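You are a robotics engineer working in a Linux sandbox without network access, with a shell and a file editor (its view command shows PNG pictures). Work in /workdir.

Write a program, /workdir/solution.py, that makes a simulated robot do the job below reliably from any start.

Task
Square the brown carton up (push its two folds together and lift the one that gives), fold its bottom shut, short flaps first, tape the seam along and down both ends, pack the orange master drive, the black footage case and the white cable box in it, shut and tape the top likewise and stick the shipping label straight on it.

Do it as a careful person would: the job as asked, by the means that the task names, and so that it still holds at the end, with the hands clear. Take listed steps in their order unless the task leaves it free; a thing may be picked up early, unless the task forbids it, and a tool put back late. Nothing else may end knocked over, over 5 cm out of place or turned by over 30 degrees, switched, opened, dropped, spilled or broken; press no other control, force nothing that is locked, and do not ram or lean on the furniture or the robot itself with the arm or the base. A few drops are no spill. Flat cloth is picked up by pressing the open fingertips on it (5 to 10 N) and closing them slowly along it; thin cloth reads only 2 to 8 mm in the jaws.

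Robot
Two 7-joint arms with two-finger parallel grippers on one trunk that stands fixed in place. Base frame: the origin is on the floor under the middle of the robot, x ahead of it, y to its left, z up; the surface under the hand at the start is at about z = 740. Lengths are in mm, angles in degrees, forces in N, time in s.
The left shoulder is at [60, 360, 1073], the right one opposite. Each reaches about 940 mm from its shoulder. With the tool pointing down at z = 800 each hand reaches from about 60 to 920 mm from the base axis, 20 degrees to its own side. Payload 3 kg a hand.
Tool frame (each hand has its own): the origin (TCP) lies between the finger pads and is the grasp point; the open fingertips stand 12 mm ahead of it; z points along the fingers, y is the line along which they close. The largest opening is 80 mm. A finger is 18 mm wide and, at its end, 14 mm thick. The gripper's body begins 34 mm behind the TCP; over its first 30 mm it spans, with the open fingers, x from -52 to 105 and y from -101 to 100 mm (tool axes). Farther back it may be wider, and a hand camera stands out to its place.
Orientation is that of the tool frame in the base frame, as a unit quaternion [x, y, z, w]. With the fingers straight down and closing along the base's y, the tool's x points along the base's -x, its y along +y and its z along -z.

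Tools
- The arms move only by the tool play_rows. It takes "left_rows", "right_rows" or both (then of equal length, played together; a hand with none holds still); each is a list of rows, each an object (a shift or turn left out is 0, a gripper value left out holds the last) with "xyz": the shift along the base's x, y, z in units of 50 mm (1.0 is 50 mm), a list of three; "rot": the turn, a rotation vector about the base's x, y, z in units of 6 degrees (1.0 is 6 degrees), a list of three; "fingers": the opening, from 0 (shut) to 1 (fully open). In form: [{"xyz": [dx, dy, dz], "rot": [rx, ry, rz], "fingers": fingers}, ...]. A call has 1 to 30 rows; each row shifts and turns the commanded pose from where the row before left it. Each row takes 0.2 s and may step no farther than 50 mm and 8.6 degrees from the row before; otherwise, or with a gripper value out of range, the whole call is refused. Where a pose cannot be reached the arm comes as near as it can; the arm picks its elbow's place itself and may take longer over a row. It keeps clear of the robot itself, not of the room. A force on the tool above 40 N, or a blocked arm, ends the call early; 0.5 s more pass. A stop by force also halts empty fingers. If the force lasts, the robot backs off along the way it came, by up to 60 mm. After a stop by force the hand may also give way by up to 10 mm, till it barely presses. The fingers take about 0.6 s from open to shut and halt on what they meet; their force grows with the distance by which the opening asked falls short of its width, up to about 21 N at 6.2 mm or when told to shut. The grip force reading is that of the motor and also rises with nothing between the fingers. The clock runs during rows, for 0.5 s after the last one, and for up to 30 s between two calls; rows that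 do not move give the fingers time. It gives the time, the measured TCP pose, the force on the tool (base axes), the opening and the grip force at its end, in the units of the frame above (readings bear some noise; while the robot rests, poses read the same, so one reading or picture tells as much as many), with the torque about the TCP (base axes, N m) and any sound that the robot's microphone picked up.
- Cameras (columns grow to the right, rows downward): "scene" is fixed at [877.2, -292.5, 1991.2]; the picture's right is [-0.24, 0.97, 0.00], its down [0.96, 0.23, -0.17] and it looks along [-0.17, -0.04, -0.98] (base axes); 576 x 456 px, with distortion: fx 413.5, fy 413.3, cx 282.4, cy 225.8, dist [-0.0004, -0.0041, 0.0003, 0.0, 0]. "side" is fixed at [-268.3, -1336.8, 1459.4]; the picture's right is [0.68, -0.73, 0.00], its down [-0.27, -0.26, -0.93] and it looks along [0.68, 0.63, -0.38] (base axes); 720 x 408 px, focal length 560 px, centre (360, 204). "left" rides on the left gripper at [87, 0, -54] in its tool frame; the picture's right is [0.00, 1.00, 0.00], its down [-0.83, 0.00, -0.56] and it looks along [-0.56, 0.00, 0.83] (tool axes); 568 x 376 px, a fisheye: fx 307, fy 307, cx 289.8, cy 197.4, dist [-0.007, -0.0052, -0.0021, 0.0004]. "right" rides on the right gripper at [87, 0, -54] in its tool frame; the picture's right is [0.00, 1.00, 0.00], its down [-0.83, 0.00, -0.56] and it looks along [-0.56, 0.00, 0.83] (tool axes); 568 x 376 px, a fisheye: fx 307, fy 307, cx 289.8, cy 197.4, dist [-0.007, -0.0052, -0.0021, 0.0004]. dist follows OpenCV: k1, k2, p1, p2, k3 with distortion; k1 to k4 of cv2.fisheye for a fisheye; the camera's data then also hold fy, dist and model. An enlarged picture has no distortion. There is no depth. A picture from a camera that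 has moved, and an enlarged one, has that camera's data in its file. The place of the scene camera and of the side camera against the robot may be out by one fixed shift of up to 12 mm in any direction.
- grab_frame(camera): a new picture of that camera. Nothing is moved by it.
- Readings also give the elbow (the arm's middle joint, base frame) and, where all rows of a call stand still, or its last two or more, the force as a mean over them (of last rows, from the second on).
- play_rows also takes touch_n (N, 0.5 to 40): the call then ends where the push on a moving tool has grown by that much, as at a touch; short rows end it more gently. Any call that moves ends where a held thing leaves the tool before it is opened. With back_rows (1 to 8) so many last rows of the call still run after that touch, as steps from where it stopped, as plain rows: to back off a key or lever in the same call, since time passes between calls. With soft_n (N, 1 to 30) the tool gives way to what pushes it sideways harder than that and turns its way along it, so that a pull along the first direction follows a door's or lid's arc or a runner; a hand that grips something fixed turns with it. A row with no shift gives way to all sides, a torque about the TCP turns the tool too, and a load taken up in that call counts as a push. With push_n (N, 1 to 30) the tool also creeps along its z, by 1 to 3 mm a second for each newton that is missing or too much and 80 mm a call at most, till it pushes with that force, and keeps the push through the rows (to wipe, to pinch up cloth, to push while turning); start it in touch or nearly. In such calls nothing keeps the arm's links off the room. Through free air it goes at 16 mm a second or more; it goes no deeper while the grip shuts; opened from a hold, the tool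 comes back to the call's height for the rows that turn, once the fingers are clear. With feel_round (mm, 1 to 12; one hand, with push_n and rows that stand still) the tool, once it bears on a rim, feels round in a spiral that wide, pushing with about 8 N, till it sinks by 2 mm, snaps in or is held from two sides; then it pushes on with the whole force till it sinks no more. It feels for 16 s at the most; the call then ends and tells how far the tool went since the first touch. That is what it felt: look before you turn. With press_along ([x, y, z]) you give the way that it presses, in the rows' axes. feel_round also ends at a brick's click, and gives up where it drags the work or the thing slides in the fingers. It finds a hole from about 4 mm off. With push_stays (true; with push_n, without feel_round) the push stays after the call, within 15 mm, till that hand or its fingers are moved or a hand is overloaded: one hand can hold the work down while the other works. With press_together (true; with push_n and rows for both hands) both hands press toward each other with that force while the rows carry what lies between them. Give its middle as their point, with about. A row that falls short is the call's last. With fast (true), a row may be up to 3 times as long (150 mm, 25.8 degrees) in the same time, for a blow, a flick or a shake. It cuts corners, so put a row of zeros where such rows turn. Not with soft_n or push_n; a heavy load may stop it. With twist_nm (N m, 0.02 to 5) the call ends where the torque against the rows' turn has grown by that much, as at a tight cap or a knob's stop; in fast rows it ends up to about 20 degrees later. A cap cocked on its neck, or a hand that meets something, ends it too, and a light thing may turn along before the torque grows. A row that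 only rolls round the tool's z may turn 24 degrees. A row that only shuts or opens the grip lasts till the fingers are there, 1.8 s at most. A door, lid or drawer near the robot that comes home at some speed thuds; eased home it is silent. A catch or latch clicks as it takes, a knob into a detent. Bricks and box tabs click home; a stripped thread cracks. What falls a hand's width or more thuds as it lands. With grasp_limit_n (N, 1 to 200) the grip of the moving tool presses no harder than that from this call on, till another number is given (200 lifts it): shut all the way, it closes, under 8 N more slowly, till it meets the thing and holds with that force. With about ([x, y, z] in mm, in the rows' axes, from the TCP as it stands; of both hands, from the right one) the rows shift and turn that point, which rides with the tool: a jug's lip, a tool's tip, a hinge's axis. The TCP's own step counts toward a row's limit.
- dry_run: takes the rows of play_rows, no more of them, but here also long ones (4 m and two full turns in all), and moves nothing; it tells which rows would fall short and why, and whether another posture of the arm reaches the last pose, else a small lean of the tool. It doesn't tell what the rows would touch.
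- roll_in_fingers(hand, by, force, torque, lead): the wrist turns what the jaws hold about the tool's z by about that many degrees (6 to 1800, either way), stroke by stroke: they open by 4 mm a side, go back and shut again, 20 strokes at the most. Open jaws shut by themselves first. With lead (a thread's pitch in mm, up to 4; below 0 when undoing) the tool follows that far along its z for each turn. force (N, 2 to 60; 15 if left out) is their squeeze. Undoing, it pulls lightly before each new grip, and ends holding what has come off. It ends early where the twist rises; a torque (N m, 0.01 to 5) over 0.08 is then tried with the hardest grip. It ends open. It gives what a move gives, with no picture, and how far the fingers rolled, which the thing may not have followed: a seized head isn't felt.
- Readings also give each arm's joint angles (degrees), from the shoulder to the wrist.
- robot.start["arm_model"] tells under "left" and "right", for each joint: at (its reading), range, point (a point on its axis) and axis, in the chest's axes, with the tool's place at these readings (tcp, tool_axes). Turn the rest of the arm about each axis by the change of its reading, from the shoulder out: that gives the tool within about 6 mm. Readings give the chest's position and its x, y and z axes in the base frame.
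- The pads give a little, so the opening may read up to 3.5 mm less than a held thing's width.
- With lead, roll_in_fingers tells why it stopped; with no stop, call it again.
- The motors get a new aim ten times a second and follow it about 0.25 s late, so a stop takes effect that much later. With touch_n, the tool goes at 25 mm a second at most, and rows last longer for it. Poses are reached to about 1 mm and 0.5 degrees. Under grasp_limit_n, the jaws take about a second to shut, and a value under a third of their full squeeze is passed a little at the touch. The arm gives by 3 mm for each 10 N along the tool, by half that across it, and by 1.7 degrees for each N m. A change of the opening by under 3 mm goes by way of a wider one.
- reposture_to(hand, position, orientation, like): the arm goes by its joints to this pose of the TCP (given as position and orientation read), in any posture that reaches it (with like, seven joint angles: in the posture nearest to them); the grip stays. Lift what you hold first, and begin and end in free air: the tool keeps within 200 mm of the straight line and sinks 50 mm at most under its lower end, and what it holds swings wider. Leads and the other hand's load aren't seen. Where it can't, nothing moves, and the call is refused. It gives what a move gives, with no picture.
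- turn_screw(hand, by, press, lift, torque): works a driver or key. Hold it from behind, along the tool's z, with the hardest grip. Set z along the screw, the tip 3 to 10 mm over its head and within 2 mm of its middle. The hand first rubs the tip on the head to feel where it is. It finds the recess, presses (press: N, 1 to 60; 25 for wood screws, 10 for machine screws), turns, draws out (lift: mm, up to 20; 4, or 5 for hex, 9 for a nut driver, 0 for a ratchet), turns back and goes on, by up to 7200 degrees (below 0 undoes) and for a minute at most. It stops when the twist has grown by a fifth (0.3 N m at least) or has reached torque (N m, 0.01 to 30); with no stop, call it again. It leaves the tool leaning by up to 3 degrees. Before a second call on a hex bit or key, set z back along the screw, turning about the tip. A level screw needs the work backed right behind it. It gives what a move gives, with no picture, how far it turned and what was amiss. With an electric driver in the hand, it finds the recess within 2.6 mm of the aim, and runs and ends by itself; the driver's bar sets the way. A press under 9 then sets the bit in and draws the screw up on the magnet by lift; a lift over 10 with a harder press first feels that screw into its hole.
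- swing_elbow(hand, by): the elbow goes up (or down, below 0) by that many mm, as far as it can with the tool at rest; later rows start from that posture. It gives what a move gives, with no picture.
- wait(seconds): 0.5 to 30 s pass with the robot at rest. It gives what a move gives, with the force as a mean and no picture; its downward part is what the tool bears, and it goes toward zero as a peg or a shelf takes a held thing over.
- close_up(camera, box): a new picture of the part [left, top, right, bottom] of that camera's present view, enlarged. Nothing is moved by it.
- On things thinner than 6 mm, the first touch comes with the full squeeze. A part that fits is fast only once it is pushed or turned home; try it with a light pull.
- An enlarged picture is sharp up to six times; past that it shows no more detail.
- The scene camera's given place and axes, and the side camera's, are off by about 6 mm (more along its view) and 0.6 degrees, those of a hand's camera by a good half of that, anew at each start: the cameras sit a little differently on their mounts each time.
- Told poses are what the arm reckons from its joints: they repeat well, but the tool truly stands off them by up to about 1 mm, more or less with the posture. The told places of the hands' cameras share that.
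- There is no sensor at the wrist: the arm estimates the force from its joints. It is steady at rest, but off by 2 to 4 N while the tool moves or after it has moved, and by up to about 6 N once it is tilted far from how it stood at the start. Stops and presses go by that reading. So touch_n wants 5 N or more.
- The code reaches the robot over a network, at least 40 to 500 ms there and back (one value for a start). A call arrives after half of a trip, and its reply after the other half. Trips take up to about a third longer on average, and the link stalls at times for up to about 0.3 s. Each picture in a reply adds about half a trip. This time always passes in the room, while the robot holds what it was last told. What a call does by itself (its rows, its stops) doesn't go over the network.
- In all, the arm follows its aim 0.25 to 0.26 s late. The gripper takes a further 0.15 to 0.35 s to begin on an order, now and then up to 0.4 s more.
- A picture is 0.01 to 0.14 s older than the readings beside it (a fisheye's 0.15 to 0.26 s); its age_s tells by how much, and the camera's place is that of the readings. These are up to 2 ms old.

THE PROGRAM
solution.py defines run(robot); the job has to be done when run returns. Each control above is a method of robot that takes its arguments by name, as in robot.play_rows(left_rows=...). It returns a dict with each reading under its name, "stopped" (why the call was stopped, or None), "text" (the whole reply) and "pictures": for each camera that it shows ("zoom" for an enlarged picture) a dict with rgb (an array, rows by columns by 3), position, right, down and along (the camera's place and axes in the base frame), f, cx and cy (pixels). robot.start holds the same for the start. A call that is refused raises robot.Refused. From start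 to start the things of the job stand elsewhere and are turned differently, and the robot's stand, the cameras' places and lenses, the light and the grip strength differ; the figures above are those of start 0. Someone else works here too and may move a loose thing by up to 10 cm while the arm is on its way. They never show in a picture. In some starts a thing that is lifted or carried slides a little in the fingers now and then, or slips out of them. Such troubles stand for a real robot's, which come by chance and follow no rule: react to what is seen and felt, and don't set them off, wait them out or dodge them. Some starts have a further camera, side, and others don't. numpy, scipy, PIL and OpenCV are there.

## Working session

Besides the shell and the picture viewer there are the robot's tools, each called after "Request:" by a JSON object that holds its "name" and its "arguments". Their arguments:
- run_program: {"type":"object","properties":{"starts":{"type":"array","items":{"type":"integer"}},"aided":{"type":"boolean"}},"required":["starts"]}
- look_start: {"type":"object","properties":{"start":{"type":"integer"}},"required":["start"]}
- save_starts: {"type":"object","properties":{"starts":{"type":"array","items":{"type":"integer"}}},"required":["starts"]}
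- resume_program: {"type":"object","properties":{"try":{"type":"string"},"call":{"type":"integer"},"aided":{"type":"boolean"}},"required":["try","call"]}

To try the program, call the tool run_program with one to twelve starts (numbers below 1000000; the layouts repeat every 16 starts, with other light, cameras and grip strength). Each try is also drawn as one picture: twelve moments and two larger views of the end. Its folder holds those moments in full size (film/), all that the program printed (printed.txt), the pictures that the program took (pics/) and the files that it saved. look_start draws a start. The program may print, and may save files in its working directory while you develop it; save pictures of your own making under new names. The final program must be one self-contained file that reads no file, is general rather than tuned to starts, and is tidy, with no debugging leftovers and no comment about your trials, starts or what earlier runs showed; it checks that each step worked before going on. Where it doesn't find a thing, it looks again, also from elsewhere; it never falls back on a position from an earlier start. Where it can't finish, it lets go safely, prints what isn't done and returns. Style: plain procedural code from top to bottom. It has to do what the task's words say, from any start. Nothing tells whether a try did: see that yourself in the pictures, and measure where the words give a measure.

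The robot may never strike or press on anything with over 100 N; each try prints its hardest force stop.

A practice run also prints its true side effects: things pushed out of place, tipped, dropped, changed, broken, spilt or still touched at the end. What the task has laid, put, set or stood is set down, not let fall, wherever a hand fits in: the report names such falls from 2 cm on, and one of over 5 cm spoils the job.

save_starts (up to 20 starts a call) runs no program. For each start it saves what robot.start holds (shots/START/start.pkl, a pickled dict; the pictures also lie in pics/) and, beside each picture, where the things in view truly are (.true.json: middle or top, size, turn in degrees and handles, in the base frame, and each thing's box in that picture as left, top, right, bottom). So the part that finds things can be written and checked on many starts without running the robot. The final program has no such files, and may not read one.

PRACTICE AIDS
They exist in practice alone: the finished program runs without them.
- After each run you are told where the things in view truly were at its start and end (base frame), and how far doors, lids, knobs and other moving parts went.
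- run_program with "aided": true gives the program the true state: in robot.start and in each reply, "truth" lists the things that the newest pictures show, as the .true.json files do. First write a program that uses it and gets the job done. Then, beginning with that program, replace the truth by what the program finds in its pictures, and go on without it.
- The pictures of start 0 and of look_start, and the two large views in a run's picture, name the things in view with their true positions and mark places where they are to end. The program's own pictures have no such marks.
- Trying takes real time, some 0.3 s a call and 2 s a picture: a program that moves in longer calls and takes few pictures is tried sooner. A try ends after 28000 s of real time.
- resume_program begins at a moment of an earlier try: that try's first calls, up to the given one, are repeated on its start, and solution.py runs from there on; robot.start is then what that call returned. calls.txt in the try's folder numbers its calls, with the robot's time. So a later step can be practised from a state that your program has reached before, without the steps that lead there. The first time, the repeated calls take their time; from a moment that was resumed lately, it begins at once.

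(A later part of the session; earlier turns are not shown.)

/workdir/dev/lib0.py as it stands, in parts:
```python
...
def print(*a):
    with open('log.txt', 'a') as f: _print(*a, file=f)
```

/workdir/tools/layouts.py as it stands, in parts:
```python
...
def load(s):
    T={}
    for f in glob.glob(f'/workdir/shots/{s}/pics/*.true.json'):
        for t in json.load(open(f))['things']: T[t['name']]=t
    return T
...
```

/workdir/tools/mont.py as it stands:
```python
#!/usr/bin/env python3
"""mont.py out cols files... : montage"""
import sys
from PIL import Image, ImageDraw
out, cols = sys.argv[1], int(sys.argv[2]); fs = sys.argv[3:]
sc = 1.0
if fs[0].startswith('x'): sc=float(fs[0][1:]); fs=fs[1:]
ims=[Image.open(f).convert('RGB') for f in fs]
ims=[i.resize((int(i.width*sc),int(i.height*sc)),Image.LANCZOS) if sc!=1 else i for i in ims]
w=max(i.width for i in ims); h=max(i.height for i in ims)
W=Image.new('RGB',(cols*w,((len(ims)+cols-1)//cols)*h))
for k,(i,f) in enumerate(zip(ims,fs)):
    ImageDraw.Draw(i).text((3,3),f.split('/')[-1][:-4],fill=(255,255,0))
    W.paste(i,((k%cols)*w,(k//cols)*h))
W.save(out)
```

```bash
cd /workdir && cat src/e_carton.py
```

```text
# ---------------------------------------------------------------- squaring the carton up

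def work_spot():
    """Where on the mat both arms reach the carton well, its seam pointing at the right shoulder."""
    x, y = state['mat'][:2]
    x, y = np.clip(595, x - 85, x + 70), np.clip(-270, y - 20, y + 25)
    return vec(x, y, np.degrees(np.arctan2(y - SHOULDER['right'][1], x - SHOULDER['right'][0])))


def lengthwise():
    """The carton's spot with x along its long walls, away from the robot."""
    return vec(*state['carton'][:2], wrap(state['carton'][2], 180))


def crosswise():
    """The carton's spot with x along its short walls, away from the robot."""
    return vec(*state['carton'][:2], wrap(state['carton'][2] + 90, 180))


def by_tips(position, rotation):
    """The pose that has the fingertips at the position."""
    return position - 12 * rotation[:, 2], rotation


def check_undisturbed(spot, radius):
    """Raises if, since the last overview, mat has come bare near the spot: something has been moved."""
    before, now = (rectify(view, tone(view, 'green'), at(spot, MAT * Z), X, Y, radius, 4)[0]
                   for view in (state['overview'], overview()))
    greens = [np.nanpercentile(image, 90) for image in (before, now)]
    bared = cv2.erode(((before < greens[0] - 0.4) & (now > greens[1] - 0.12)).astype(np.uint8), np.ones((2, 2)))
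    dbg('bared', bared.sum(), np.multiply(greens, 100))  #D
    require(bared.sum() < 25, 'something was moved meanwhile')


def flat_route():
    """Spots on the flat carton's way to where both hands have room at its folds: first off its neighbours, then round."""
    def room(spot):
        hands = fold_hands(spot + (0, 0, 90), 1.6, -7)
        points = np.vstack([hand_points(hands['left'], 0), hand_points(hands['right'], 20), rim_points(spot, *FLAT_SIZE)])
        return min(clearance(points, fixtures()), 5), min(clearance(points, item_blocks()), 6)

    start, mat = state['carton'], state['mat']
    offset = np.r_[within(mat, (*start[:2], 0))[:2] + 20, start[2] + 90 - mat[2]]
    if np.all(np.abs(offset) < (40, 35, 6)) and min(room(start)) > 2:
        return [start]
    end = max((vec(*at(mat, (x, y, 0))[:2], mat[2] - 90) for x in (-25, -40, -10) for y in (-15, -25, -5, -35)), key=room)
    if np.all(np.abs(end - start) < 4):
        return [start]
    middle = vec((start[0] + end[0]) / 2, mat[1] - 14 if abs(end[2] - start[2]) > 10 else end[1], start[2])
    return [start, *np.linspace(middle, end, 9)]


def drag_flat_carton(route):
    """Presses the flat carton with both hands and slides it along the route."""
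    line = rot(Z, -(route[0][2] + route[-1][2]) / 2) @ Y

    def hands(spot, heights):
        yaw = (spot[2] - (route[0][2] + route[-1][2]) / 2) / 2
        return {hand: by_tips(at(spot, 105 * s * line + heights[hand] * Z), rot(Z, yaw) @ rot(X, -12 * s) @ rot(Z, -90 * s) @ DOWN)
                for hand, s in SIDE.items()}

    heights = dict.fromkeys(SIDE, MAT + 22)
    move(gate(*SIDE), raised(hands(route[0], heights), 200), raised(hands(route[0], heights), 30), grip=20)
    check_undisturbed(route[0], 280)
    move(hands(route[0], heights), step=10)
    for hand in SIDE:
        require(touch(hand, -22 * Z), 'the flat carton was not felt')
        heights[hand] = measured(hand)[0][2] - 14
    move(*(hands(spot, heights) for spot in route), step=12)
    note('dragged')  #D
    move(raised(hands(route[-1], heights), 200))


def fold_hands(spot, angle, squeeze, slide=0, tip=1.6, lean=8, press=0):
    """The hands on the two folds, with the lower short wall raised to the angle and the lower long wall to tip."""
    hinge = vec(-25, HALF_SHORT - HALF_LONG + slide, MAT)
    left = hinge + 2 * HALF_LONG * vec(0, cos(tip), sin(tip)) + (0, -squeeze, -2.6)
    right = hinge + (2 * HALF_SHORT - press) * vec(0, -cos(angle), sin(angle)) + (0, squeeze, 4.2)
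    stop, hook = rot(X, -lean) @ rot(Z, -90) @ DOWN, rot(X, 10.4 + tip) @ DOWN
    return {'left': pose_at(spot, left - stop @ (-9, 0, 11), stop),
            'right': pose_at(spot, right - hook @ (0, -10, 8), hook)}


def open_carton():
    """Pushes the two folds together, lifts the one that gives, and bends the corners past square so that they stay."""
    spot, lifts = crosswise(), dict.fromkeys(SIDE, 0.0)
    slide = state['mat'][1] - 110 - spot[1]

    def hands(*arguments, **named):
        return {hand: moved(pose, lifts[hand] * Z) for hand, pose in fold_hands(spot, *arguments, **named).items()}

    beside = hands(1.6, -7)
    move(gate(*SIDE), raised(beside, 200), raised(beside, 40), grip={'left': 0, 'right': 20})
    check_undisturbed(state['carton'], 280)
    move(raised(beside, 5), step=10)
    for hand, gap in (('left', 1.3), ('right', 0.6)):
        touch(hand, -9 * Z, step=0.6, push=5)
        lifts[hand] = np.clip(measured(hand)[0][2] - beside[hand][0][2], -2.5, 1) + gap
    note(f'touched {fm(list(lifts.values()), 1)}')  #D
    move(hands(1.6, -7), hands(1.6, 0), hands(2, 8), step=1.5)
    note('pushed')  #D
    move(*(hands(*stage) for stage in ((4, 8), (6, 7), (10, 5), (16, 3), (25, 1.5), (40, 0.5, 0, 2), (55, 0.5, 0, 2.6))), step=5)
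    note('55')  #D
    free = force('right')[2]
    stages = ((56, 3, 12), (62, 6, 25), (72, 10, 36), (82, 12, 44), (88, 12, 46))
    move(*(hands(angle, 0.5, slide, tip, lean) for angle, tip, lean in stages), step=7, turn=3)
    move(hands(88, 0.5, slide, 12, 46, 2), hands(88, 0.5, slide, 8, 42, 2), hands(88, 0.5, slide, 8, 42, 2), step=4)
    note('88')  #D
    upright = force('right')[2] - free > 3
    shift('left', 15 * Y, step=3)
    shift('left', vec(-40, 60, 200))
    require(upright, 'the carton did not open')
    bends = ((95, 1), (108, 0.5), (120, 0), (130, 0), (115, 0), (100, 0), (85, 0), (100, 0), (115, 0), (130, 0))
    returns = [(angle, -1) for angle in range(118, 60, -12)]
    go('right', *(hands(angle, 0, slide, 0, press=press)['right'] for angle, press in bends), step=7)
    note('130')  #D
    go('right', *(hands(angle, 0, slide, 0, press=press)['right'] for angle, press in returns), step=8)
    shift('right', vec(0, -30, 10), step=5)
    shift('right', 120 * Z)
    state['carton'] = vec(*at(spot, (0, HALF_SHORT + slide, 0))[:2], state['carton'][2])


def square_up():
    for _ in range(4):
        survey()
        state['carton'] = find_flat_carton()
        route = flat_route()
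        fold = (*at(route[-1], (-FLAT_SIZE[0] / 2 - 14, -25, 0))[:2], route[-1][2])
        needed = [(spot, *FLAT_SIZE, MAT + 13) for spot in route[1:]] + [(fold, 26, 30, MAT + 13)]
        if items_on(needed):
            move_item_aside(items_on(needed)[0], needed, [(route[0], *FLAT_SIZE, MAT + 13)])
        elif len(route) > 1:
            drag_flat_carton(route)
        else:
            return open_carton()
    raise Unfinished('the flat carton could not be laid ready')


# ---------------------------------------------------------------- turning the carton

def roll(start, end, half_gap, heights, pitch, hold):
    """Squeezes the carton between both hands and turns it a quarter forward while it goes from spot to spot.

    heights are those of the walls' middle before, during and after; hold is where the hands bear on the walls.
    """
    def hands(part, height, gap):
        turn = rot(Y, 90 * part)
        return {hand: pose_at(start + (end - start) * part, height * Z + turn @ (hold + s * (half_gap + CARD + 14.7 + gap) * Y),
                              turn @ rot(Y, pitch) @ rot(X, -65 * s) @ rot(Z, 90 * s) @ DOWN) for hand, s in SIDE.items()}

    before, during, after = heights
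    if measured('left')[0][1] > 600:
        outside = hands(0, 1060, 120)
        move(gate(*SIDE), step=49, grip=80)
        reposture('left', outside['left'], (25, 35, 10, 100, 90, 45, 5))
        reposture('right', outside['right'], (-12, 30, -17, 110, 60, 92, -10))
    move(hands(0, before + 60, 45), hands(0, before, 35), hands(0, before, 10), step=25)
    free = force('left') - force('right')
    note('beside', q=True)  #D
    move(hands(0, before, -3.5), step=3)
    note('squeezed')  #D
    move(hands(0, before + 25, -3.5), hands(0.25, during, -3.5), hands(0.5, during, -3.5), hands(0.75, during, -3.5),
         hands(1, after + 25, -3.5), hands(1, after + 6, -3.5), step=12, turn=4)
    note('rolled', q=True)  #D
    held = (force('left') - force('right') - free)[1] > 4
    move(hands(1, after, -3.5), hands(1, after, 8), step=3)
    move(hands(1, after + 5, 35), hands(0.5, after + 60, 50), step=20)
    state['carton'] = vec(*end[:2], state['carton'][2] + end[2] - start[2])
    require(held, 'the carton slipped from between the hands')


def leave_sideways():
    """Takes both hands from the carton's sides up past its flaps."""
    move({hand: (vec(*state['aim'][hand][0][:2], 1050) + (-90, 50 * s, 0), state['aim'][hand][1]) for hand, s in SIDE.items()},
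         may_stop=True)


def stand_bottom_up():
    angle, = find_carton(lying_shape, 70)
    require(angle > 50, 'the carton fell flat again')
    start = vec(*at(state['carton'], (HALF_SHORT * cos(angle), 0, 0))[:2], crosswise()[2])
    roll(start, work_spot(), HALF_LONG, (ON_LONG_WALL - 2, 930, ON_FLAPS), -45, 30 * Z)
    leave_sideways()


def turn_over():
    find_carton(standing_shape(ON_FLAPS, 90, 90), 0)
    roll(lengthwise(), work_spot() * (1, 1, 0) + (25, 0, 0), HALF_SHORT, (ON_FLAPS, 945, ON_SHORT_WALL), -45, 0 * Z)
    roll(lengthwise(), work_spot(), HALF_SHORT, (ON_SHORT_WALL, 895, ON_BOTTOM), -62, -30 * X)
    leave_sideways()


def slide_carton(middle, target):
    """Pinches an upright long flap and leads the carton to the target spot."""
    start = vec(*state['carton'][:2], wrap(state['carton'][2] + 35, 180) - 35)
    edge = middle + LONG_CREASE + FLAP

    def pinch(spot, height):
        return pose_at(spot, (0, -HALF_SHORT - CARD / 2, edge + height), DOWN)

    move(gate('right'), {'right': pinch(start, 60)}, step=49, grip=50)
    go('right', pinch(start, -20), step=15)
    fingers(0, 'right')
    note('pinched', 'r')  #D
    require(1 < opening('right') < 8, 'the flap is not between the fingers')
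    go('right', *(pinch(spot, -19) for spot in np.linspace(start, target, 9)), step=12, turn=5)
    note('slid', 'r')  #D
    fingers(50, 'right')
    go('right', pinch(target, 60))
    state['carton'] = np.array(target)


# ---------------------------------------------------------------- folding

def flap_point(side, half, crease, angle, radius, gap):
    """A point off the outer face of a flap that is folded in by the angle, and that face's normal."""
    normal = vec(0, side * cos(angle), sin(angle))
    return vec(0, side * (half - radius * sin(angle)), crease + radius * cos(angle)) + normal * (CARD + gap), normal


def fold_short_flaps(middle, pinch, times):
    """Folds both short flaps in at once, and on past level by closing the fingers, so that they stay down."""
    spot = crosswise()

    def hands(angle, radius, gap=-2):
        poses = {}
        for hand, s in SIDE.items():
            rotation = rot(X, -15 * s) @ DOWN
            point, normal = flap_point(s, HALF_LONG, middle + SHORT_CREASE, angle, radius, gap)
            corner = min((rotation @ (0, -s * y, 12) for y in (40, 54)), key=normal.dot)
            poses[hand] = pose_at(spot, point + 29 * X - corner, rotation)
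        return poses

    move(gate(*SIDE), raised(hands(0, 62, 20), 90), step=49, grip=80)
    move(hands(0, 62, 15), step=20)
    move(*(hands(angle, 62) for angle in (0, 20, 40, 60, 74)), step=8)
    for _ in range(times):
        move(*(hands(angle, 50) for angle in (90, 110, 125)), step=8)
        fingers(pinch, *SIDE)
        note('bent')  #D
        fingers(80, *SIDE)
        move(*(hands(angle, 50, 0) for angle in (110, 90, 72)), step=8)
    move(raised(hands(72, 50, 0), 110), step=20)


def fold_long_flaps(middle):
    """Folds both long flaps shut at once, a few times over to weaken their creases."""
    spot = lengthwise()

    def hands(angle, radius=62, gap=-3):
        poses = {}
        for hand, s in SIDE.items():
            rotation = rot(X, -30 * s) @ rot(Z, -90 * s) @ DOWN
            point, normal = flap_point(s, HALF_SHORT, middle + LONG_CREASE, angle, radius, gap)
            poses[hand] = pose_at(spot, *by_tips(point + normal * 9 * abs(normal @ rotation[:, 0]), rotation))
        return poses

    move(gate(*SIDE), raised(hands(0, gap=30), 90), step=49, grip=80)
    move(hands(0, gap=20), step=20)
    note('long', q=True)  #D
    move(hands(0, 65), hands(20, 65), step=5)
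    note('20')  #D
    for _ in range(3):
        move(*(hands(angle) for angle in (40, 60, 75, 90)), step=7)
        note('90')  #D
        move(*(hands(angle, gap=0) for angle in (75, 60, 40)), step=10)
    move(raised(hands(20, gap=30), 60))


def fold_shut(middle, pinch, times):
    spot = work_spot()
    find_carton(standing_shape(middle), 0)
    if abs(wrap(state['carton'][2] - spot[2] + 90, 180)) > 15:
        slide_carton(middle, spot - (0, 0, 90))
        find_carton(standing_shape(middle), 0)
    fold_short_flaps(middle, pinch, times)
    find_carton(standing_shape(middle, 88), 0)
    slide_carton(middle, spot)
    find_carton(standing_shape(middle, 88), 0)
    fold_long_flaps(middle)


def fold_bottom():
    fold_shut(ON_FLAPS, 20, 1)


def fold_top():
    fold_shut(ON_BOTTOM, 20, 1)
```

```bash
cd /workdir && cat src/c_vision.py src/d_find.py
```

```text
# ---------------------------------------------------------------- pictures

def project(view, points):
    """Picture coordinates of points in the base frame."""
    x, y, z = np.moveaxis((np.asarray(points, float) - view['position']) @ view['axes'], -1, 0)
    k = view.get('dist')
    if view.get('model') == 'fisheye':
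        radius = np.hypot(x, y) + 1e-9
        angle = np.arctan2(radius, z)
        scale = angle * np.polyval([k[3], k[2], k[1], k[0], 1], angle ** 2) / radius
    elif k is not None:
        scale = np.polyval([k[4], k[1], k[0], 1], np.minimum((x * x + y * y) / z ** 2, 1.5)) / z
    else:
        scale = 1 / z
    return np.stack([view['cx'] + view['f'] * x * scale, view['cy'] + view.get('fy', view['f']) * y * scale], -1) - 0.5


def as_view(picture, correction=np.zeros(6)):
    """A picture with its camera's place and axes, shifted and turned by the correction."""
    axes = np.column_stack([picture['right'], picture['down'], picture['along']])
    turn = Rotation.from_rotvec(correction[3:], degrees=True).as_matrix()
    return dict(picture, position=picture['position'] + correction[:3], axes=turn @ axes)


def tone(view, kind):
    """How warm, green, red, bright or dark each pixel is. Logarithms make contrasts independent of the light."""
    r, g, b = np.moveaxis(np.log(view['rgb'].astype(np.float32) + 12), -1, 0)
    return {'warm': r - b, 'green': g - r, 'red': r - g, 'bright': (r + b) / 2, 'dark': -g}[kind]


def rectify(view, image, centre, rows, columns, reach, grain):
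    """The image redrawn on a square of a plane, grain mm a pixel; NaN where the picture does not show it."""
    steps = np.arange(-round(reach / grain), round(reach / grain) + 1) * grain
    points = centre + steps[:, None, None] * rows + steps[None, :, None] * columns
    pixels = project(view, points).astype(np.float32)
    return cv2.remap(image, pixels[..., 0], pixels[..., 1], cv2.INTER_LINEAR, borderValue=np.nan), points


def find_patches(view, kind, patches, centre, reach, yaws=range(-90, 90, 6), allowed=None, grain=3):
    """Spot and contrast of the best match for level rectangles (u, v, length, width) that stand out on all sides."""
    image = tone(view, kind)
    margin = np.abs(patches).max() + 5 * grain
    best = (None, -np.inf)
    for yaw in yaws:
        flat, points = rectify(view, image, centre, rot(Z, yaw) @ X, rot(Z, yaw) @ Y, reach + margin, grain)
        inner, outer = np.nan_to_num(flat, nan=image.min()), np.nan_to_num(flat, nan=np.median(image))
        contrasts = []
        for patch in np.array(patches) / grain:
            half = np.round(patch[2:] / 2).astype(int)
            for step, size in (((1, 0), (2 * half[1] - 1, 3)), ((0, 1), (3, 2 * half[0] - 1))):
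                bands = cv2.blur(inner, size), cv2.blur(outer, size)
                for sign in (-1, 1):
                    inside, outside = (np.roll(band, -np.round(patch[:2] + sign * (half + gap) * step).astype(int), (0, 1))
                                       for band, gap in zip(bands, (-2, 3)))
                    contrasts.append(inside - outside)
        response = np.sort(np.reshape(contrasts, (-1, 4, *flat.shape)), 1)[:, :2].mean(1).min(0)
        response[np.linalg.norm(points - centre, axis=-1) > reach] = -9
        if allowed:
            response[~allowed(points)] = -9
        index = np.unravel_index(response.argmax(), response.shape)
        if response[index] > best[1]:
            best = (vec(*points[index][:2], yaw), float(response[index]))
    return best


def outline(view, corners):
    """Points along the edges of the corners' outline in the picture, with each edge's outward normal and length."""
    pixels = project(view, corners)
    hull = pixels[cv2.convexHull(pixels.astype(np.float32), returnPoints=False)[:, 0]]
    edges = np.roll(hull, -1, 0) - hull
    lengths = np.linalg.norm(edges, axis=1) + 1e-9
    return hull[:, None] + edges[:, None] * np.linspace(0.06, 0.94, 24)[:, None], edges[:, ::-1] * (1, -1) / lengths[:, None], lengths


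def outline_contrast(view, image, parts, offset, creases):
    """Inner less outer tone along the parts' common outline; with creases, the steps of tone along all their outlines."""
    outlines = [outline(view, part) for part in parts]
    total = weight = 1e-9
    for points, normals, lengths in outlines:
        inner, outer = (map_coordinates(image, (points + s * offset * normals[:, None]).T[::-1], order=1, mode='nearest').T
                        for s in (-1, 1))
        shown = np.ones(inner.shape)
        for others, outward, _ in outlines:
            if others is not points and not creases:
                beyond = (points + normals[:, None]) @ outward.T - np.sum(others[:, 0] * outward, 1)
                shown *= np.clip(beyond.max(-1) / 2, 0, 1)
        contrasts = np.sum((inner - outer) * shown, 1) / (shown.sum(1) + 1e-9)
        total += np.tanh(2 * (np.abs(contrasts) if creases else contrasts)) / 2 @ (lengths * shown.mean(1))
        weight += lengths @ shown.mean(1)
    return total / weight


def fit_outline(view, kind, shape, guesses, blurs=(8, 4, 1.5), creases=False):
    """Moves the spot, and the shape's own further values, until the shape's outlines lie on edges of the picture.

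    Gives the values and the mean contrast along the outlines.
    """
    image, guesses = tone(view, kind), np.atleast_2d(guesses).astype(float)
    values = guesses[0]
    corners = shape(*values[3:])[0]
    per_mm = view['f'] / np.linalg.norm(at(values, corners.mean(0)) - view['position'])
    units = np.ones(len(values))
    units[2:] = np.degrees(2 / np.ptp(corners[:, :2], axis=0).max())

    def misfit(trial, blurred, offset):
        return -outline_contrast(view, blurred, [at(trial, part) for part in shape(*trial[3:])], offset, creases)

    for blur in blurs:
        blurred = cv2.GaussianBlur(image, (0, 0), 0.7 * blur * per_mm)
        offset = max(blur * per_mm, 1)
        values = min(guesses, key=lambda guess: misfit(guess, blurred, offset))
        simplex = np.vstack([values, values + np.diag(units) * blur])
        result = minimize(misfit, values, (blurred, offset), 'Nelder-Mead',
                          options={'initial_simplex': simplex, 'xatol': 0.05, 'fatol': 1e-4})
        guesses = [result.x]
    dbg_fit(view, shape, result.x, -result.fun)  #D
    return result.x, -result.fun


def find_fingers(view, position, rotation):
    """Where the upper face of the shut fingertips shows in the picture, or None."""
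    grain = 0.4
    flat, points = rectify(view, view['rgb'].min(2).astype(np.float32), position + rotation @ FINGER_FACE,
                           rotation[:, 2], rotation[:, 1], 64, grain)
    template = np.zeros((111, 151), np.float32)
    finger = np.array([(8.2, 9), (13.4, 9), (13.4, -8), (24.5, -25), (24.5, -28), (19.6, -28), (8.2, -10.5)])
    for s in (-1, 1):
        cv2.fillPoly(template, [np.round((finger * (s, 1) / grain + (75, 70)) * 16).astype(np.int32)], 1, shift=4)
    match = cv2.matchTemplate(np.nan_to_num(flat), cv2.GaussianBlur(template, (0, 0), 1), cv2.TM_CCOEFF_NORMED)
    _, likeness, _, (column, row) = cv2.minMaxLoc(match)
    return project(view, points[row + 70, column + 75]) if likeness > 0.5 else None


def camera_correction(sightings):
    """The shift and turn of the camera that best explain (picture, point, pixel) sightings."""
    def residuals(correction):
        misses = [(project(as_view(picture, correction), point) - pixel)
                  * np.linalg.norm(point - picture['position']) / picture['f'] for picture, point, pixel in sightings]
        return np.r_[np.ravel(misses) / 0.6, correction[:3] / 8, correction[3:] / 0.8]

    fit = least_squares(residuals, np.zeros(6), loss='soft_l1', f_scale=2)
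    return fit.x


# ---------------------------------------------------------------- finding things

def overview():
    state['overview'] = as_view(call('grab_frame', camera='scene')['pictures']['scene'], state['correction'])
    return state['overview']


def close_picture(point, radius):
    """An enlarged picture of what lies within the radius of the point, from the scene camera."""
    view = state['overview']
    size = vec(*view['rgb'].shape[1::-1])
    half = size / 2 * min(1, 2 * view['f'] * radius / np.linalg.norm(point - view['position']) / size.min())
    middle = np.clip(project(view, point), half, size - half)
    return call('close_up', camera='scene', box=[int(v) for v in (*(middle - half), *(middle + half))])['pictures']['zoom']


def close_view(point, radius):
    return as_view(close_picture(point, radius), state['correction'])


def hand_view(hand):
    return as_view(call('grab_frame', camera=hand)['pictures'][hand])


def find_mat():
    view = overview()
    spot, contrast = find_patches(view, 'green', [(0, 0, *MAT_SIZE)], vec(600, -200, MAT), 400, range(-12, 13, 2), grain=8)
    require(contrast > 0.06, 'the packing mat is not to be seen')
    state['mat'] = fit_outline(view, 'green', lambda: [block(*MAT_SIZE, MAT)], spot, (8, 4))[0]


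def calibrate():
    """Shows the scene camera the right hand's fingertips in several places, and corrects the camera's pose."""
    rotation = rot(X, 80) @ rot(Z, -90) @ DOWN
    move(gate('right'), {'right': (vec(450, -450, 1120), rot(X, 40) @ rot(Z, -90) @ DOWN)}, step=49, grip=0)
    sightings = []
    for x, y, z in ((500, -120, 1050), (680, -120, 900), (680, 120, 1050), (500, 120, 880), (590, 0, 860), (590, 0, 1080)):
        go('right', (vec(x, state['mat'][1] + y, z), rotation), step=49, may_stop=True)
        position, held = measured('right')
        picture = close_picture(position, 80)
        pixel = find_fingers(as_view(picture), position, held)
        if pixel is not None:
            sightings.append((picture, position + held @ FINGER_FACE, pixel))
    require(len(sightings) >= 4, 'the scene camera does not show the fingers')
    state['correction'] = camera_correction(sightings)


def find_label(view):
    spot, contrast = find_patches(view, 'bright', [(0, 0, *LABEL_SIZE)], at(state['mat'], (90, 310, LABEL_Z)), 130,
                                  range(-40, 41, 5))
    require(contrast > 0.35, 'the label is not to be seen')
    view = close_view(at(spot, (0, 0, LABEL_Z)), 100)
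    state['label'] = fit_outline(view, 'bright', lambda: [block(*LABEL_SIZE, LABEL_Z)], spot, (4, 1.5))[0]


def gun_shape():
    hub = [ROLL + (37 * cos(angle), 37 * sin(angle), GUN_Z + 24) for angle in range(0, 360, 20)]
    return [HANDLE + block(131, 24, GUN_Z - 13, GUN_Z + 9), np.array(hub)]


def find_gun(view):
    handle, contrast = find_patches(view, 'red', [(0, 0, 131, 27)], at(state['mat'], (0, -280, GUN_Z)), 330,
                                    allowed=on_table)
    require(contrast > 0.3, 'the tape gun is not to be seen')
    guesses = [(*at((*handle[:2], handle[2] + yaw), -HANDLE)[:2], handle[2] + yaw) for yaw in (-4, 0, 4, 176, 180, 184)]
    spot, contrast = fit_outline(close_view(at(handle, (0, 0, GUN_Z)), 190), 'red', gun_shape, guesses, (6, 3, 1.5))
    require(contrast > 0.17, 'the tape gun does not lie on its side')
    state['gun'] = vec(*spot[:2], wrap(spot[2]))


def on_table(points):
    return within(state['mat'], points)[..., 0] > -MAT_SIZE[0] / 2 - 10


def ground(spot):
    """Height of what an item lies on: the mat, the table, or the edge between them."""
    inside = np.min(np.divide(MAT_SIZE, 2) - np.abs(within(state['mat'], (*spot[:2], 0))[:2]))
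    return np.interp(inside, (-45, 15), (TABLE, MAT))


def search_item(name, view, centre, reach, allowed=None):
    """Rough spot and contrast of an item; one with a sticker shows as two patches, one at each end."""
    item = ITEMS[name]
    (length, width, height), sticker = item['size'], item['sticker']
    ends = [(s * (length + sticker) / 4, 0, (length - sticker) / 2, width) for s in (-1, 1)]
    return find_patches(view, item['tone'], ends if sticker else [(0, 0, length, width)], centre + (height - 4) * Z, reach,
                        allowed=allowed)


def fit_item(name, view, spot, base):
    item = ITEMS[name]
    length, width, height = item['size']
    if item['sticker']:
        parts = [np.vstack([block(length, width, base + 4, base + height - 4), block(length - 8, width - 8, base, base + height)])]
    else:
        parts = [block(length, width, base, base + height), block(length, width, base + height)]
    return fit_outline(view, item['tone'], lambda: parts, spot, (5, 2.5, 1), creases=not item['sticker'])


def find_items(view):
    """Finds the items that are still to be packed."""
    def allowed(points):
        return on_table(points) & (np.abs(within(state['label'], points)[..., :2] - (26, 0)).max(-1) > 70)

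    for name in state['items']:
        spot, contrast = search_item(name, view, at(state['mat'], (0, 330, MAT)), 480, allowed)
        dbg('item', name, spot, round(contrast, 2))  #D
        require(contrast > 0.2, f'the {name} is not to be seen')
        state['items'][name] = fit_item(name, close_view(at(spot, (0, 0, MAT + 12)), 100), spot, ground(spot))[0]


def survey():
    park()
    view = overview()
    find_label(view)
    find_gun(view)
    find_items(view)


def flat_shape():
    return [block(*FLAT_SIZE, MAT + 1, MAT + 12)]


def lying_shape(angle):
    """The opened carton on a long wall, its short walls at the angle; the spot is the middle of the lower wall."""
    floor = block(2 * HALF_LONG + CARD, FLAT_SIZE[1], MAT + 1)
    return [np.vstack([floor, floor + vec(cos(angle), 0, sin(angle)) * 2 * HALF_SHORT + 5 * Z])]


def standing_shape(middle, short=0, long=0):
    """The carton with its walls' middle at that height and its upper flaps folded in by these angles."""
    def flap(side, half, crease, angle, width):
        return np.array([flap_point(side, half + CARD / 2, middle + crease, angle, radius, -gap * CARD)[0] + x * width / 2 * X
                         for radius in (0, FLAP) for gap in (0.5, 1.5) for x in (-1, 1)])

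    parts = [block(2 * (HALF_LONG + CARD) - 1, 2 * (HALF_SHORT + CARD) - 1, MAT + 1, middle + SHORT_CREASE + 1)]
    parts += [flap(s, HALF_SHORT, LONG_CREASE, long, 2 * HALF_LONG - 5) for s in (-1, 1)]
    parts += [flap(s, HALF_LONG, SHORT_CREASE, short, 2 * HALF_SHORT - 7)[:, [1, 0, 2]] for s in (-1, 1)]
    if short == long:
        parts = [np.vstack(parts)]
    return lambda skew: [part + np.outer(part[:, 1] * sin(skew), X) for part in parts]


def find_flat_carton():
    """The flat carton's spot; its x runs from the upper short wall to the upper long one."""
    spot, contrast = find_patches(overview(), 'warm', [(0, 0, *FLAT_SIZE)], at(state['mat'], (0, 0, MAT + 10)), 300,
                                  range(-90, 90, 3), grain=6)
    require(contrast > 0.2, 'the flat carton is not to be seen')
    view = close_view(at(spot, (0, 0, MAT)), 270)
    spot = fit_outline(view, 'warm', flat_shape, spot, (8, 4, 2))[0]
    slots = []
    for side in (-1, 1):
        u, v = np.meshgrid(side * (HALF_LONG - HALF_SHORT) + np.arange(-12, 13), np.r_[-125:-60:3, 62:125:3])
        pixels = project(view, at(spot, np.stack([u, v, np.full_like(u, MAT + 11)], -1)))
        profile = map_coordinates(tone(view, 'dark'), pixels.T[::-1], order=1).mean(1)
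        slots.append(profile.max() - np.median(profile))
    dbg('flat', spot, np.multiply(slots, 100))  #D
    return vec(*spot[:2], wrap(spot[2] + 90 + (0 if slots[0] > slots[1] else 180)) - 90)


def find_carton(shape, *values):
    """Parks the arms and finds the carton near where it was left. Gives the fitted further values of its shape."""
    park()
    guess = np.r_[state['carton'], values]
    for radius, offsets, yaws, blurs in ((260, [0], [0], (12, 5, 1.5)), (400, range(-120, 121, 20), range(-30, 31, 10), (12, 5, 2))):
        guesses = [guess + np.r_[x, y, yaw, np.zeros(len(values))] for x in offsets for y in offsets for yaw in yaws]
        fit, contrast = fit_outline(close_view(at(guess, (0, 0, ON_FLAPS)), radius), 'warm', shape, guesses, blurs)
        dbg_carton(fit, contrast)  #D
        if contrast > 0.15:
            state['carton'] = fit[:3]
            return fit[3:]
    raise Unfinished('the carton does not stand as it should')


# ---------------------------------------------------------------- room to work

def fixtures():
    """The label feeder and the tape gun as blocks, each (spot, length, width, top)."""
    def part(spot, offset, *size):
        return (vec(*at(spot, offset)[:2], spot[2]), *size)

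    label, gun = state['label'], state['gun']
    return [(label, *LABEL_SIZE, LABEL_Z), part(label, 26 * X, 120, 120, LABEL_Z),
            part(gun, HANDLE, 140, 24, GUN_Z + 13), part(gun, ROLLER + (-25, 12, 0), 75, 50, GUN_Z + 24),
            *(part(gun, ROLL, 108 * cos(angle), 108 * sin(angle), GUN_Z + 24) for angle in (15, 35, 55, 75))]


def item_blocks(without=None):
    return [(spot, *ITEMS[name]['size'][:2], MAT + ITEMS[name]['size'][2])
            for name, spot in state['items'].items() if name != without]


def obstacles(without=None):
    return fixtures() + item_blocks(without)


def clearance(points, blocks):
    """The least distance of the points from the blocks; below zero if one lies inside."""
    least = np.inf
    for spot, length, width, top in blocks:
        outside = np.abs(within(spot, points)) - (length / 2, width / 2, top)
        least = min(least, np.min(np.linalg.norm(np.maximum(outside, 0), axis=-1) + np.minimum(outside.max(-1), 0)))
    return least


def hand_points(pose, width):
    """Points on the outside of a hand whose fingers are that far apart."""
    points = [(x, s * (width / 2 + y), z) for x in (-10, 10) for s in (-1, 1) for y, z in ((0, 12), (14, 12), (25, -25))]
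    points += [(s * x, y, z) for s in (-1, 1) for y in range(-100, 101, 20) for x, z in ((20, -34), (30, -108))]
    points += [(x, y, z) for y in (-15, 15) for x, z in ((-52, -40), (60, -60), (99, -46), (112, -62))]
    points += [(r * cos(angle), r * sin(angle), z) for r, z in ((55, -150), (110, -190)) for angle in range(0, 360, 30)]
    return pose[0] + np.array(points) @ pose[1].T


def rim_points(spot, length, width):
    """Points round the foot of a rectangle."""
    along = np.linspace(-0.5, 0.5, 17)
    return at(spot, [(u * length, v * width, MAT) for u in along for v in along if max(abs(u), abs(v)) == 0.5])
```

```bash
cd /workdir && cat src/g_pack.py src/h_label.py; cat runs/038_start1/log.txt; ls runs/038_start1 runs/038_start1/*/ | head -80
```

```text
# ---------------------------------------------------------------- packing

def holding(spot, top):
    """The left hand's pose on an item whose top is at that height. Its lean keeps the wrist above the carton's flaps."""
    return pose_at(spot, (10, 0, top - 1), rot(Y, 6) @ DOWN)


def item_grasp(name, spot, blocks):
    """The room that the better of the two grasps across an item's width leaves the hand, and that grasp."""
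    _, width, height = ITEMS[name]['size']
    poses = [holding((*spot[:2], yaw), ground(spot) + height)
             for yaw in wrap(spot[2] + 60, 180) - 60 + np.array([0, 180, -180]) if -165 < yaw < 65]
    return max(((min(clearance(hand_points(pose, width + 18), blocks), 15), pose) for pose in poses), key=lambda way: way[0])


def check_item(name):
    """Raises unless the left hand's camera shows the item where it was found."""
    spot = state['items'][name]
    view = hand_view('left')
    seen, contrast = search_item(name, view, at(spot, ground(spot) * Z), 60)
    seen = fit_item(name, view, seen, ground(spot))[0]
    dbg('hand sees', seen - spot, round(contrast, 2))  #D
    require(contrast > 0.1 and np.linalg.norm(seen[:2] - spot[:2]) < 12 and abs(wrap(seen[2] - spot[2], 180)) < 8,
            f'the {name} was moved meanwhile')


def overhead(pose):
    """The upright hand above the pose, high enough to carry an item over the flaps."""
    return vec(*pose[0][:2], CARRY_Z), pose[1] @ rot(Y, -4)


def carry_item(name, grasp, *way):
    """Picks an item up, takes it along the way and sets it down by feel at the way's end."""
    width = ITEMS[name]['size'][1]
    move(gate('left'), {'left': overhead(grasp)}, {'left': moved(grasp, 80 * Z)}, grip=width + 18)
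    check_item(name)
    go('left', grasp, step=12)
    fingers(0, 'left')
    note('item', 'l')  #D
    require(abs(opening('left') - width + 1) < 5, f'the {name} is not in the hand')
    state['held']['left'] = grasp
    go('left', overhead(grasp), way[0], step=30, turn=6)
    note('over', 'l', q=True)  #D
    go('left', *way[1:-1], moved(way[-1], 8 * Z), step=8)
    note('low', 'l', q=True)  #D
    touch('left', -10 * Z, step=1)
    note('down', 'l')  #D
    fingers(width + 12, 'left')
    del state['held']['left']
    shift('left', 30 * Z, step=8)
    hand_view('left'); note('released', 'l')  #D
    go('left', *way[-2::-1], step=15)


def drag_item(name, end, blocks):
    """Presses on an item with the shut fingers and slides it to the end spot."""
    start, height = state['items'][name], ITEMS[name]['size'][2]

    def press(spot, yaw, lean):
        return by_tips(at(spot, (ground(spot) + height + 9 * abs(sin(lean))) * Z), rot(Z, yaw) @ rot(Y, lean) @ DOWN)

    yaw, lean = max(((yaw, lean) for lean in (0, -12, 20, 35) for yaw in (0, -30, 30, -60, -90, 60, -120, -150)),
                    key=lambda how: min(15, *(clearance(hand_points(press(spot, *how), 0), blocks) for spot in np.linspace(start, end, 3))))
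    dbg('drag', name, start, end, yaw, lean)  #D
    first = press(start, yaw, lean)
    move(gate('left'), {'left': moved(first, 200 * Z)}, {'left': moved(first, 70 * Z)}, grip=0)
    check_item(name)
    go('left', moved(first, 7 * Z), step=12)
    require(touch('left', -14 * Z, step=0.8, push=5), f'the {name} was not felt')
    level = (measured('left')[0][2] - first[0][2] - 1.5) * Z
    go('left', *(moved(press(spot, yaw, lean), level) for spot in np.linspace(start, end, 5)), step=8)
    note('dragged', 'l')  #D
    shift('left', 200 * Z)


def move_item_aside(name, keep_off, standing=()):
    """Takes an item to the nearest place that is off the blocks and leaves room to grasp it; drags it if it is hemmed in."""
    start, (length, width, _) = state['items'][name], ITEMS[name]['size']
    blocks = obstacles(name) + list(standing)
    free, grasp = item_grasp(name, start, blocks)

    def release(end):
        return moved(grasp, vec(*(end - start)[:2], ground(end) - ground(start)))

    def room(end):
        rim = rim_points(end, length, width)
        if not on_table(rim - 15 * X).all() or np.linalg.norm(end[:2] - SHOULDER['left']) > 720:
            return -999
        at_end = min(item_grasp(name, end, blocks + keep_off)[0], clearance(rim, blocks + keep_off) - 5, 18)
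        if free > 4:
            return min(at_end, clearance(hand_points(release(end), width + 18), blocks))
        on_the_way = min(clearance(rim_points(spot, length, width), blocks) for spot in np.linspace(start, end, 5)[1:])
        return at_end + 3 * min(item_grasp(name, end, blocks)[0] - 10, on_the_way, 5) - 20 * max(ground(end) - ground(start), 0)

    end = max((start + (distance * cos(angle), distance * sin(angle), 0)
               for distance in range(25, 400 if free > 4 else 180, 20) for angle in range(0, 360, 20)), key=room)
    dbg('spot', name, start, end, round(free), round(room(end)))  #D
    if free > 4:
        carry_item(name, grasp, overhead(release(end)), release(end))
    else:
        drag_item(name, end, blocks)
    state['items'][name] = end


def items_on(blocks):
    return [name for name, spot in state['items'].items() if clearance(rim_points(spot, *ITEMS[name]['size'][:2]), blocks) < 3]


def carton_block(spot):
    return spot, 2 * (HALF_LONG + CARD), 2 * (HALF_SHORT + CARD), ON_BOTTOM + LONG_CREASE + FLAP


def packing_spot():
    """The spot on the mat, nearest to the work spot, where the left hand reaches the carton's floor."""
    def merit(spot):
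        room = clearance(rim_points(*carton_block(spot)[:3]), fixtures())
        return min(room, 40) - 3 * max(np.linalg.norm(spot[:2] - SHOULDER['left']) - 735, 0) - np.linalg.norm(spot - work_spot()) / 20

    return max((vec(*at(state['mat'], (x, y, 0))[:2], 32) for x in range(-75, 70, 5) for y in range(-30, 120, 5)), key=merit)


def pack_item(name):
    """Stacks an item in the middle of the carton, where the short flaps swing clear of it."""
    target = packing_spot()
    for _ in range(7):
        find_carton(standing_shape(ON_BOTTOM), 0)
        find_items(overview())
        spot = lengthwise()
        arrived = np.abs(spot - target).max() < 8
        route = [carton_block(step) for step in np.linspace(spot, target, 1 if arrived else 4)]
        free, grasp = item_grasp(name, state['items'][name], obstacles(name) + route[-1:])
        in_the_way = ([] if arrived else items_on(route)) + ([] if free > 4 else [name])
        if in_the_way:
            move_item_aside(in_the_way[0], route, route[:1])
        elif not arrived:
            slide_carton(ON_BOTTOM, target)
        else:
            top = MAT + CARD + sum(item['size'][2] for other, item in ITEMS.items() if other == name or other not in state['items'])
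            release = holding((*at(spot, -12 * Y)[:2], spot[2] - 90), top)
            entry = overhead(moved(release, rot(Z, spot[2]) @ (0, -5, 0)))
            carry_item(name, grasp, entry, moved(entry, -130 * Z), release)
            del state['items'][name]
            return
    raise Unfinished(f'there is no room to grasp the {name}')


def pack_drive():
    pack_item('orange master drive')


def pack_case():
    pack_item('black footage case')


def pack_cable_box():
    pack_item('white cable box')


# ---------------------------------------------------------------- labelling

LABEL_GRIP = rot(Y, -90) @ rot(Z, -90) @ DOWN


def label_pose(spot, x, y, z, pitch, in_hand=(-4, 0, 0)):
    """The left hand's pose that has the label's near edge at (x, y, z) of the spot and the label pitched down ahead."""
    axes = rot(Y, pitch) @ rot(Z, -in_hand[2])
    return pose_at(spot, vec(x, y, z) - axes @ (*in_hand[:2], 0), axes @ LABEL_GRIP)


def carry_label(*poses, **options):
    """Paper is too thin for the hand to feel surely, so a stop for its loss is passed over, and a look decides."""
    for pose in poses:
        require(any(go('left', pose, may_stop=True, **options) for _ in range(4)), 'the left hand was stopped')


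def take_label():
    """Pinches the label's free end and peels it off the feeder. Gives the spot of its near edge in the fingers."""
    find_label(overview())
    spot, edge = state['label'], -LABEL_SIZE[0] / 2
    move(gate('left'), step=49, grip=24)
    reposture('left', label_pose(spot, edge - 40, 0, LABEL_Z + 170, 45), (29, 35, -1, 111, -109, 21, 41))
    go('left', label_pose(spot, edge - 35, 0, LABEL_Z + 14, 45), step=25)
    go('left', label_pose(spot, edge - 10, 0, LABEL_Z + 9, 45), label_pose(spot, edge + 8, 0, LABEL_Z + 9, 45), step=5)
    note('under', 'l', q=True)  #D
    go('left', label_pose(spot, edge + 8, 0, LABEL_Z + 16, 45), step=3, grip=12)
    go('left', label_pose(spot, edge + 8, 0, LABEL_Z + 19, 45), step=1, grip=0)
    fingers(0, 'left')
    note('pinched', 'l'); dbg_label()  #D
    carry_label(label_pose(spot, edge - 40, 0, LABEL_Z + 70, 45), label_pose(spot, edge - 120, 0, LABEL_Z + 130, 30), step=8)
    note('peeled', 'l', q=True)  #D
    position, rotation = measured('left')
    axes = rotation @ LABEL_GRIP.T
    view = close_view(position + 53 * axes[:, 0], 110)
    view = dict(view, position=(view['position'] - position) @ axes, axes=axes.T @ view['axes'])
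    seen, contrast = fit_outline(view, 'bright', lambda: [block(*LABEL_SIZE, 0)], [(53 * cos(a), 53 * sin(a), a) for a in range(-20, 21, 4)], (4, 1.5))
    dbg('in hand', seen, contrast); dbg_label()  #D
    require(contrast > 0.15, 'the label is not in the hand')
    return (*at(seen, edge * X)[:2], seen[2])


def stick_label():
    """Lays the label along one top flap, far end first, and presses it down from end to end with the other hand."""
    find_carton(standing_shape(ON_BOTTOM, 90, 90), 0)
    spot, top = lengthwise(), ON_BOTTOM + LONG_CREASE + CARD / 2
    in_hand = take_label()
    far, side = 42, 43

    def held(back, height, pitch):
        return label_pose(spot, far - back, side, top + height, pitch, in_hand)

    def dab(x, height):
        return pose_at(spot, *by_tips(vec(x, side, top + height), DOWN))

    carry_label(held(99, 110, 30), held(99, 66, 30), step=20)
    carry_label(held(99, 57, 30), held(104, 40, 38), held(104, 23.5, 50), step=3, turn=2)
    note('laid', 'l', q=True); dbg_label()  #D
    tack = pose_at(spot, *by_tips(vec(far - 18, side - 15, top + 6.4), rot(X, 45) @ rot(Z, 90) @ DOWN))
    move(gate('right'), {'right': moved(tack, vec(0, -80, 80))}, {'right': moved(tack, 15 * Z)}, grip=0)
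    go('right', moved(tack, -4 * Z), step=3)
    note('tacked'); dbg_label()  #D
    carry_label(held(104, 26, 50), step=1, grip=9)
    carry_label(held(125, 45, 50), step=2)
    note('released'); dbg_label()  #D
    go('left', held(150, 150, 50))
    shift('right', 70 * Z)
    move(gate('left'), step=49, may_stop=True)
    go('right', dab(far - 12, 50), grip=30)
    for x in np.linspace(far - 12, far - LABEL_SIZE[0] + 12, 7):
        go('right', dab(x, 8), dab(x, -3.5), step=3)
        note('dab', 'r')  #D
        go('right', dab(x, 8), step=6)
    shift('right', 150 * Z)
    park()
    close_view(at(spot, top * Z), 170); dbg_label()  #D

== 4 tape the bottom [call 149] t=338.2 real=423
[153] carton 568.1,-270.2,10.3,2.1 c0.25 yaw 10.0 
[159] held |l 495,-281,948 d-0,-2,9 F-1,-1,14 o75 q50,38,9,89,-41,32,62 bb90 fb90 lb90 rb90 
bared 0 [31.  27.7]
[165] gun |r 483,-638,768 F-1,0,2 o22 bb90 fb90 lb90 rb90 
   g28,17,5 a-1,0
[172] 24,-54,-4 d0.8,-0.6 F-0,-1 T0.08 o22.0 g28,17,3 a-0,-4 b-1 
[173] -7,-54,-4 d5.6,-0.6 F3,-3 T-0.55 o23.2 g28,19,3 a4,-4 b-1 
[174] -7,-44,-4 d4.6,-1.3 F2,-4 T-0.44 o23.2 g27,20,3 a5,-4 b-2 rip
[174] pressed 7 |l 495,-282,948 d-1,-2,9 F-2,0,17 o76 q50,38,9,89,-41,32,62 |r 730,-241,1053 e1.3 F2,2,-4 o23 q-24,45,23,81,67,96,60 bb90 fb90 lb90 rb90 rw88 rip1
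[175] -7,-14,-4 d4.2,-1.6 F1,-3 T-0.44 o23.2 g27,20,3 a5,-4 b-2 rip
[176] 8,-6,-2 d1.0,-0.6 F-2,-4 T-0.12 o22.0 g29,18,3 a1,-4 b-2 
[177] 13,6,12 d1.1,-0.6 F-2,-3 T0.16 o22.0 g30,17,3 a0,-5 b-2 
[178] 12,9,30 d-0.7,-1.3 F-3,-4 T0.34 o22.0 g30,18,3 a1,-4 b-2 
[179] 0,16,35 d0.3,-1.6 F-3,-3 T0.31 o22.0 g29,17,3 a0,-4 b-2 
[180] -14,7,35 d4.2,1.6 F-0,2 T-0.40 o22.8 g29,19,4 a3,-4 b-2 rip
[181] 70,7,30 d4.4,2.2 F-2,6 T-0.41 o23.2 g28,20,3 a5,-4 b-2 rip
[182] 15,10,12 d6.0,3.6 F-1,12 T-0.51 o23.9 g28,21,3 a8,-4 b-2 rip
[182] mid |l 495,-282,948 d-1,-2,9 F-0,-2,15 o76 |r 583,-267,1117 d0,1,3 e1.9 F-1,3,12 o24 bb90 fb90 lb90 rb90 rip5
   reach [168.5 -35.    0. ]
[184] side |l 555,-195,948 d0,-0,8 F-2,1,16 o76 q6,44,46,101,-22,20,-26 |r 582,-267,1117 d0,1,3 e1.8 F0,2,13 o24 q-36,16,24,115,70,104,36 bb90 fb90 lb90 rb90 rw88 rip5
[185] -40,8,30 d2.6,0.3 F-1,2 T-0.13 o23.2 g29,19,3 a4,-3 b-2 rip, rip, rip
[186] 10,7,45 d1.0,-0.5 F-3,-0 T-0.04 o22.8 g29,19,4 a3,-3 b-2 rip, rip, rip
[187] -6,13,55 d-0.2,-2.4 F-3,-2 T0.40 o22.0 g30,17,3 a-0,-3 b-2 rip
   [188] extra {'the right upper arm leant on something, up to 6 N': ''}
[188] -17,5,72 d-0.3,-2.2 F1,-2 T0.50 o22.8 g32,16,3 a-2,-5 b-2 
[189] -17,-9,77 d0.9,-0.3 F-3,-2 T0.28 o22.8 g32,16,2 a-3,-7 b-2 
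[190] -5,-10,77 d-1.1,-0.9 F-8,-1 T0.65 o23.9 g32,14,2 a-6,-7 b-0 rip
[190] near |l 556,-195,948 d1,-0,8 F-0,-1,18 o76 q6,44,46,101,-21,20,-26 |r 287,-319,995 d-1,2,0 F-9,2,-1 o24 q-47,-5,12,160,48,108,-59 bb90 fb90 lb90 rb90 rw88 rip13
[191] -5,-30,77 d-0.9,-0.6 F-5,-3 T0.64 o23.9 g32,14,2 a-6,-7 b-0 
[192] -5,-52,77 d-1.0,-0.5 F-7,-2 T0.62 o23.9 g33,14,2 a-7,-6 b-0 
[193] -7,-54,60 d1.3,0.6 F-2,-5 T0.29 o23.9 g32,13,3 a-6,-6 b-0 
[194] -8,-54,45 d1.6,0.6 F-3,-3 T0.41 o23.9 g32,14,2 a-6,-6 b-0 
[195] -9,-54,30 d-1.8,1.4 F-12,5 T0.60 o24.7 g32,12,4 a-10,-4 b1 
[195] cut |l 556,-195,948 d2,-0,8 F1,-1,16 o76 |r 384,-302,1044 d-1,2,2 F-12,2,5 o25 bb90 fb90 lb90 rb90 rw88 rip13
[196] -50,-54,30 d1.4,0.8 F-2,-2 T0.26 o24.7 g32,12,3 a-10,-5 b1 
   [198] extra {'heard': 'snap'}
[198] 24,30,0 d1.9,-0.6 F-3,-3 T0.12 o22.0 g31,18,3 a1,-5 b-0 snap
rips 13 True
== 5 turn the carton over [call 213] t=477.8 real=683
runs/038_start1:
calls.txt
carton153.pkl
film
film.png
fit153.jpg
fit155.jpg
log.txt
pics
printed.txt
solution.py
state4.pkl
state5.pkl
tape207near.jpg
tape211far.jpg

runs/038_start1/film/:
00_0s.png
01_24s.png
02_49s.png
03_74s.png
04_102s.png
05_136s.png
06_170s.png
07_221s.png
08_274s.png
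09_322s.png
10_384s.png
11_478s.png

runs/038_start1/pics/:
189_zoom.json
189_zoom.png
190_scene.json
190_scene.png
191_zoom.json
191_zoom.png
197_scene.json
197_scene.png
202_right.json
202_right.png
247_right.json
247_right.png
248_zoom.json
248_zoom.png
251_right.json
251_right.png
252_zoom.json
252_zoom.png
```

```bash
cd /workdir && python3 tools/mont.py /tmp/m.png 2 runs/038_start1/tape207near.jpg runs/038_start1/tape211far.jpg runs/038_start1/pics/191_zoom.png runs/038_start1/pics/202_right.png && cat runs/038_start1/printed.txt | head -30; python3 - <<'E'
import json,glob
for f in glob.glob('shots/2/pics/*scene*.true.json'):
    for t in json.load(open(f)) if isinstance(json.load(open(f)),list) else json.load(open(f)).get('things'):
        if 'gun' in t['name'] or 'tape' in t['name'] or 'card' in t['name']: print(t)
E
```

```text
(no output)
```

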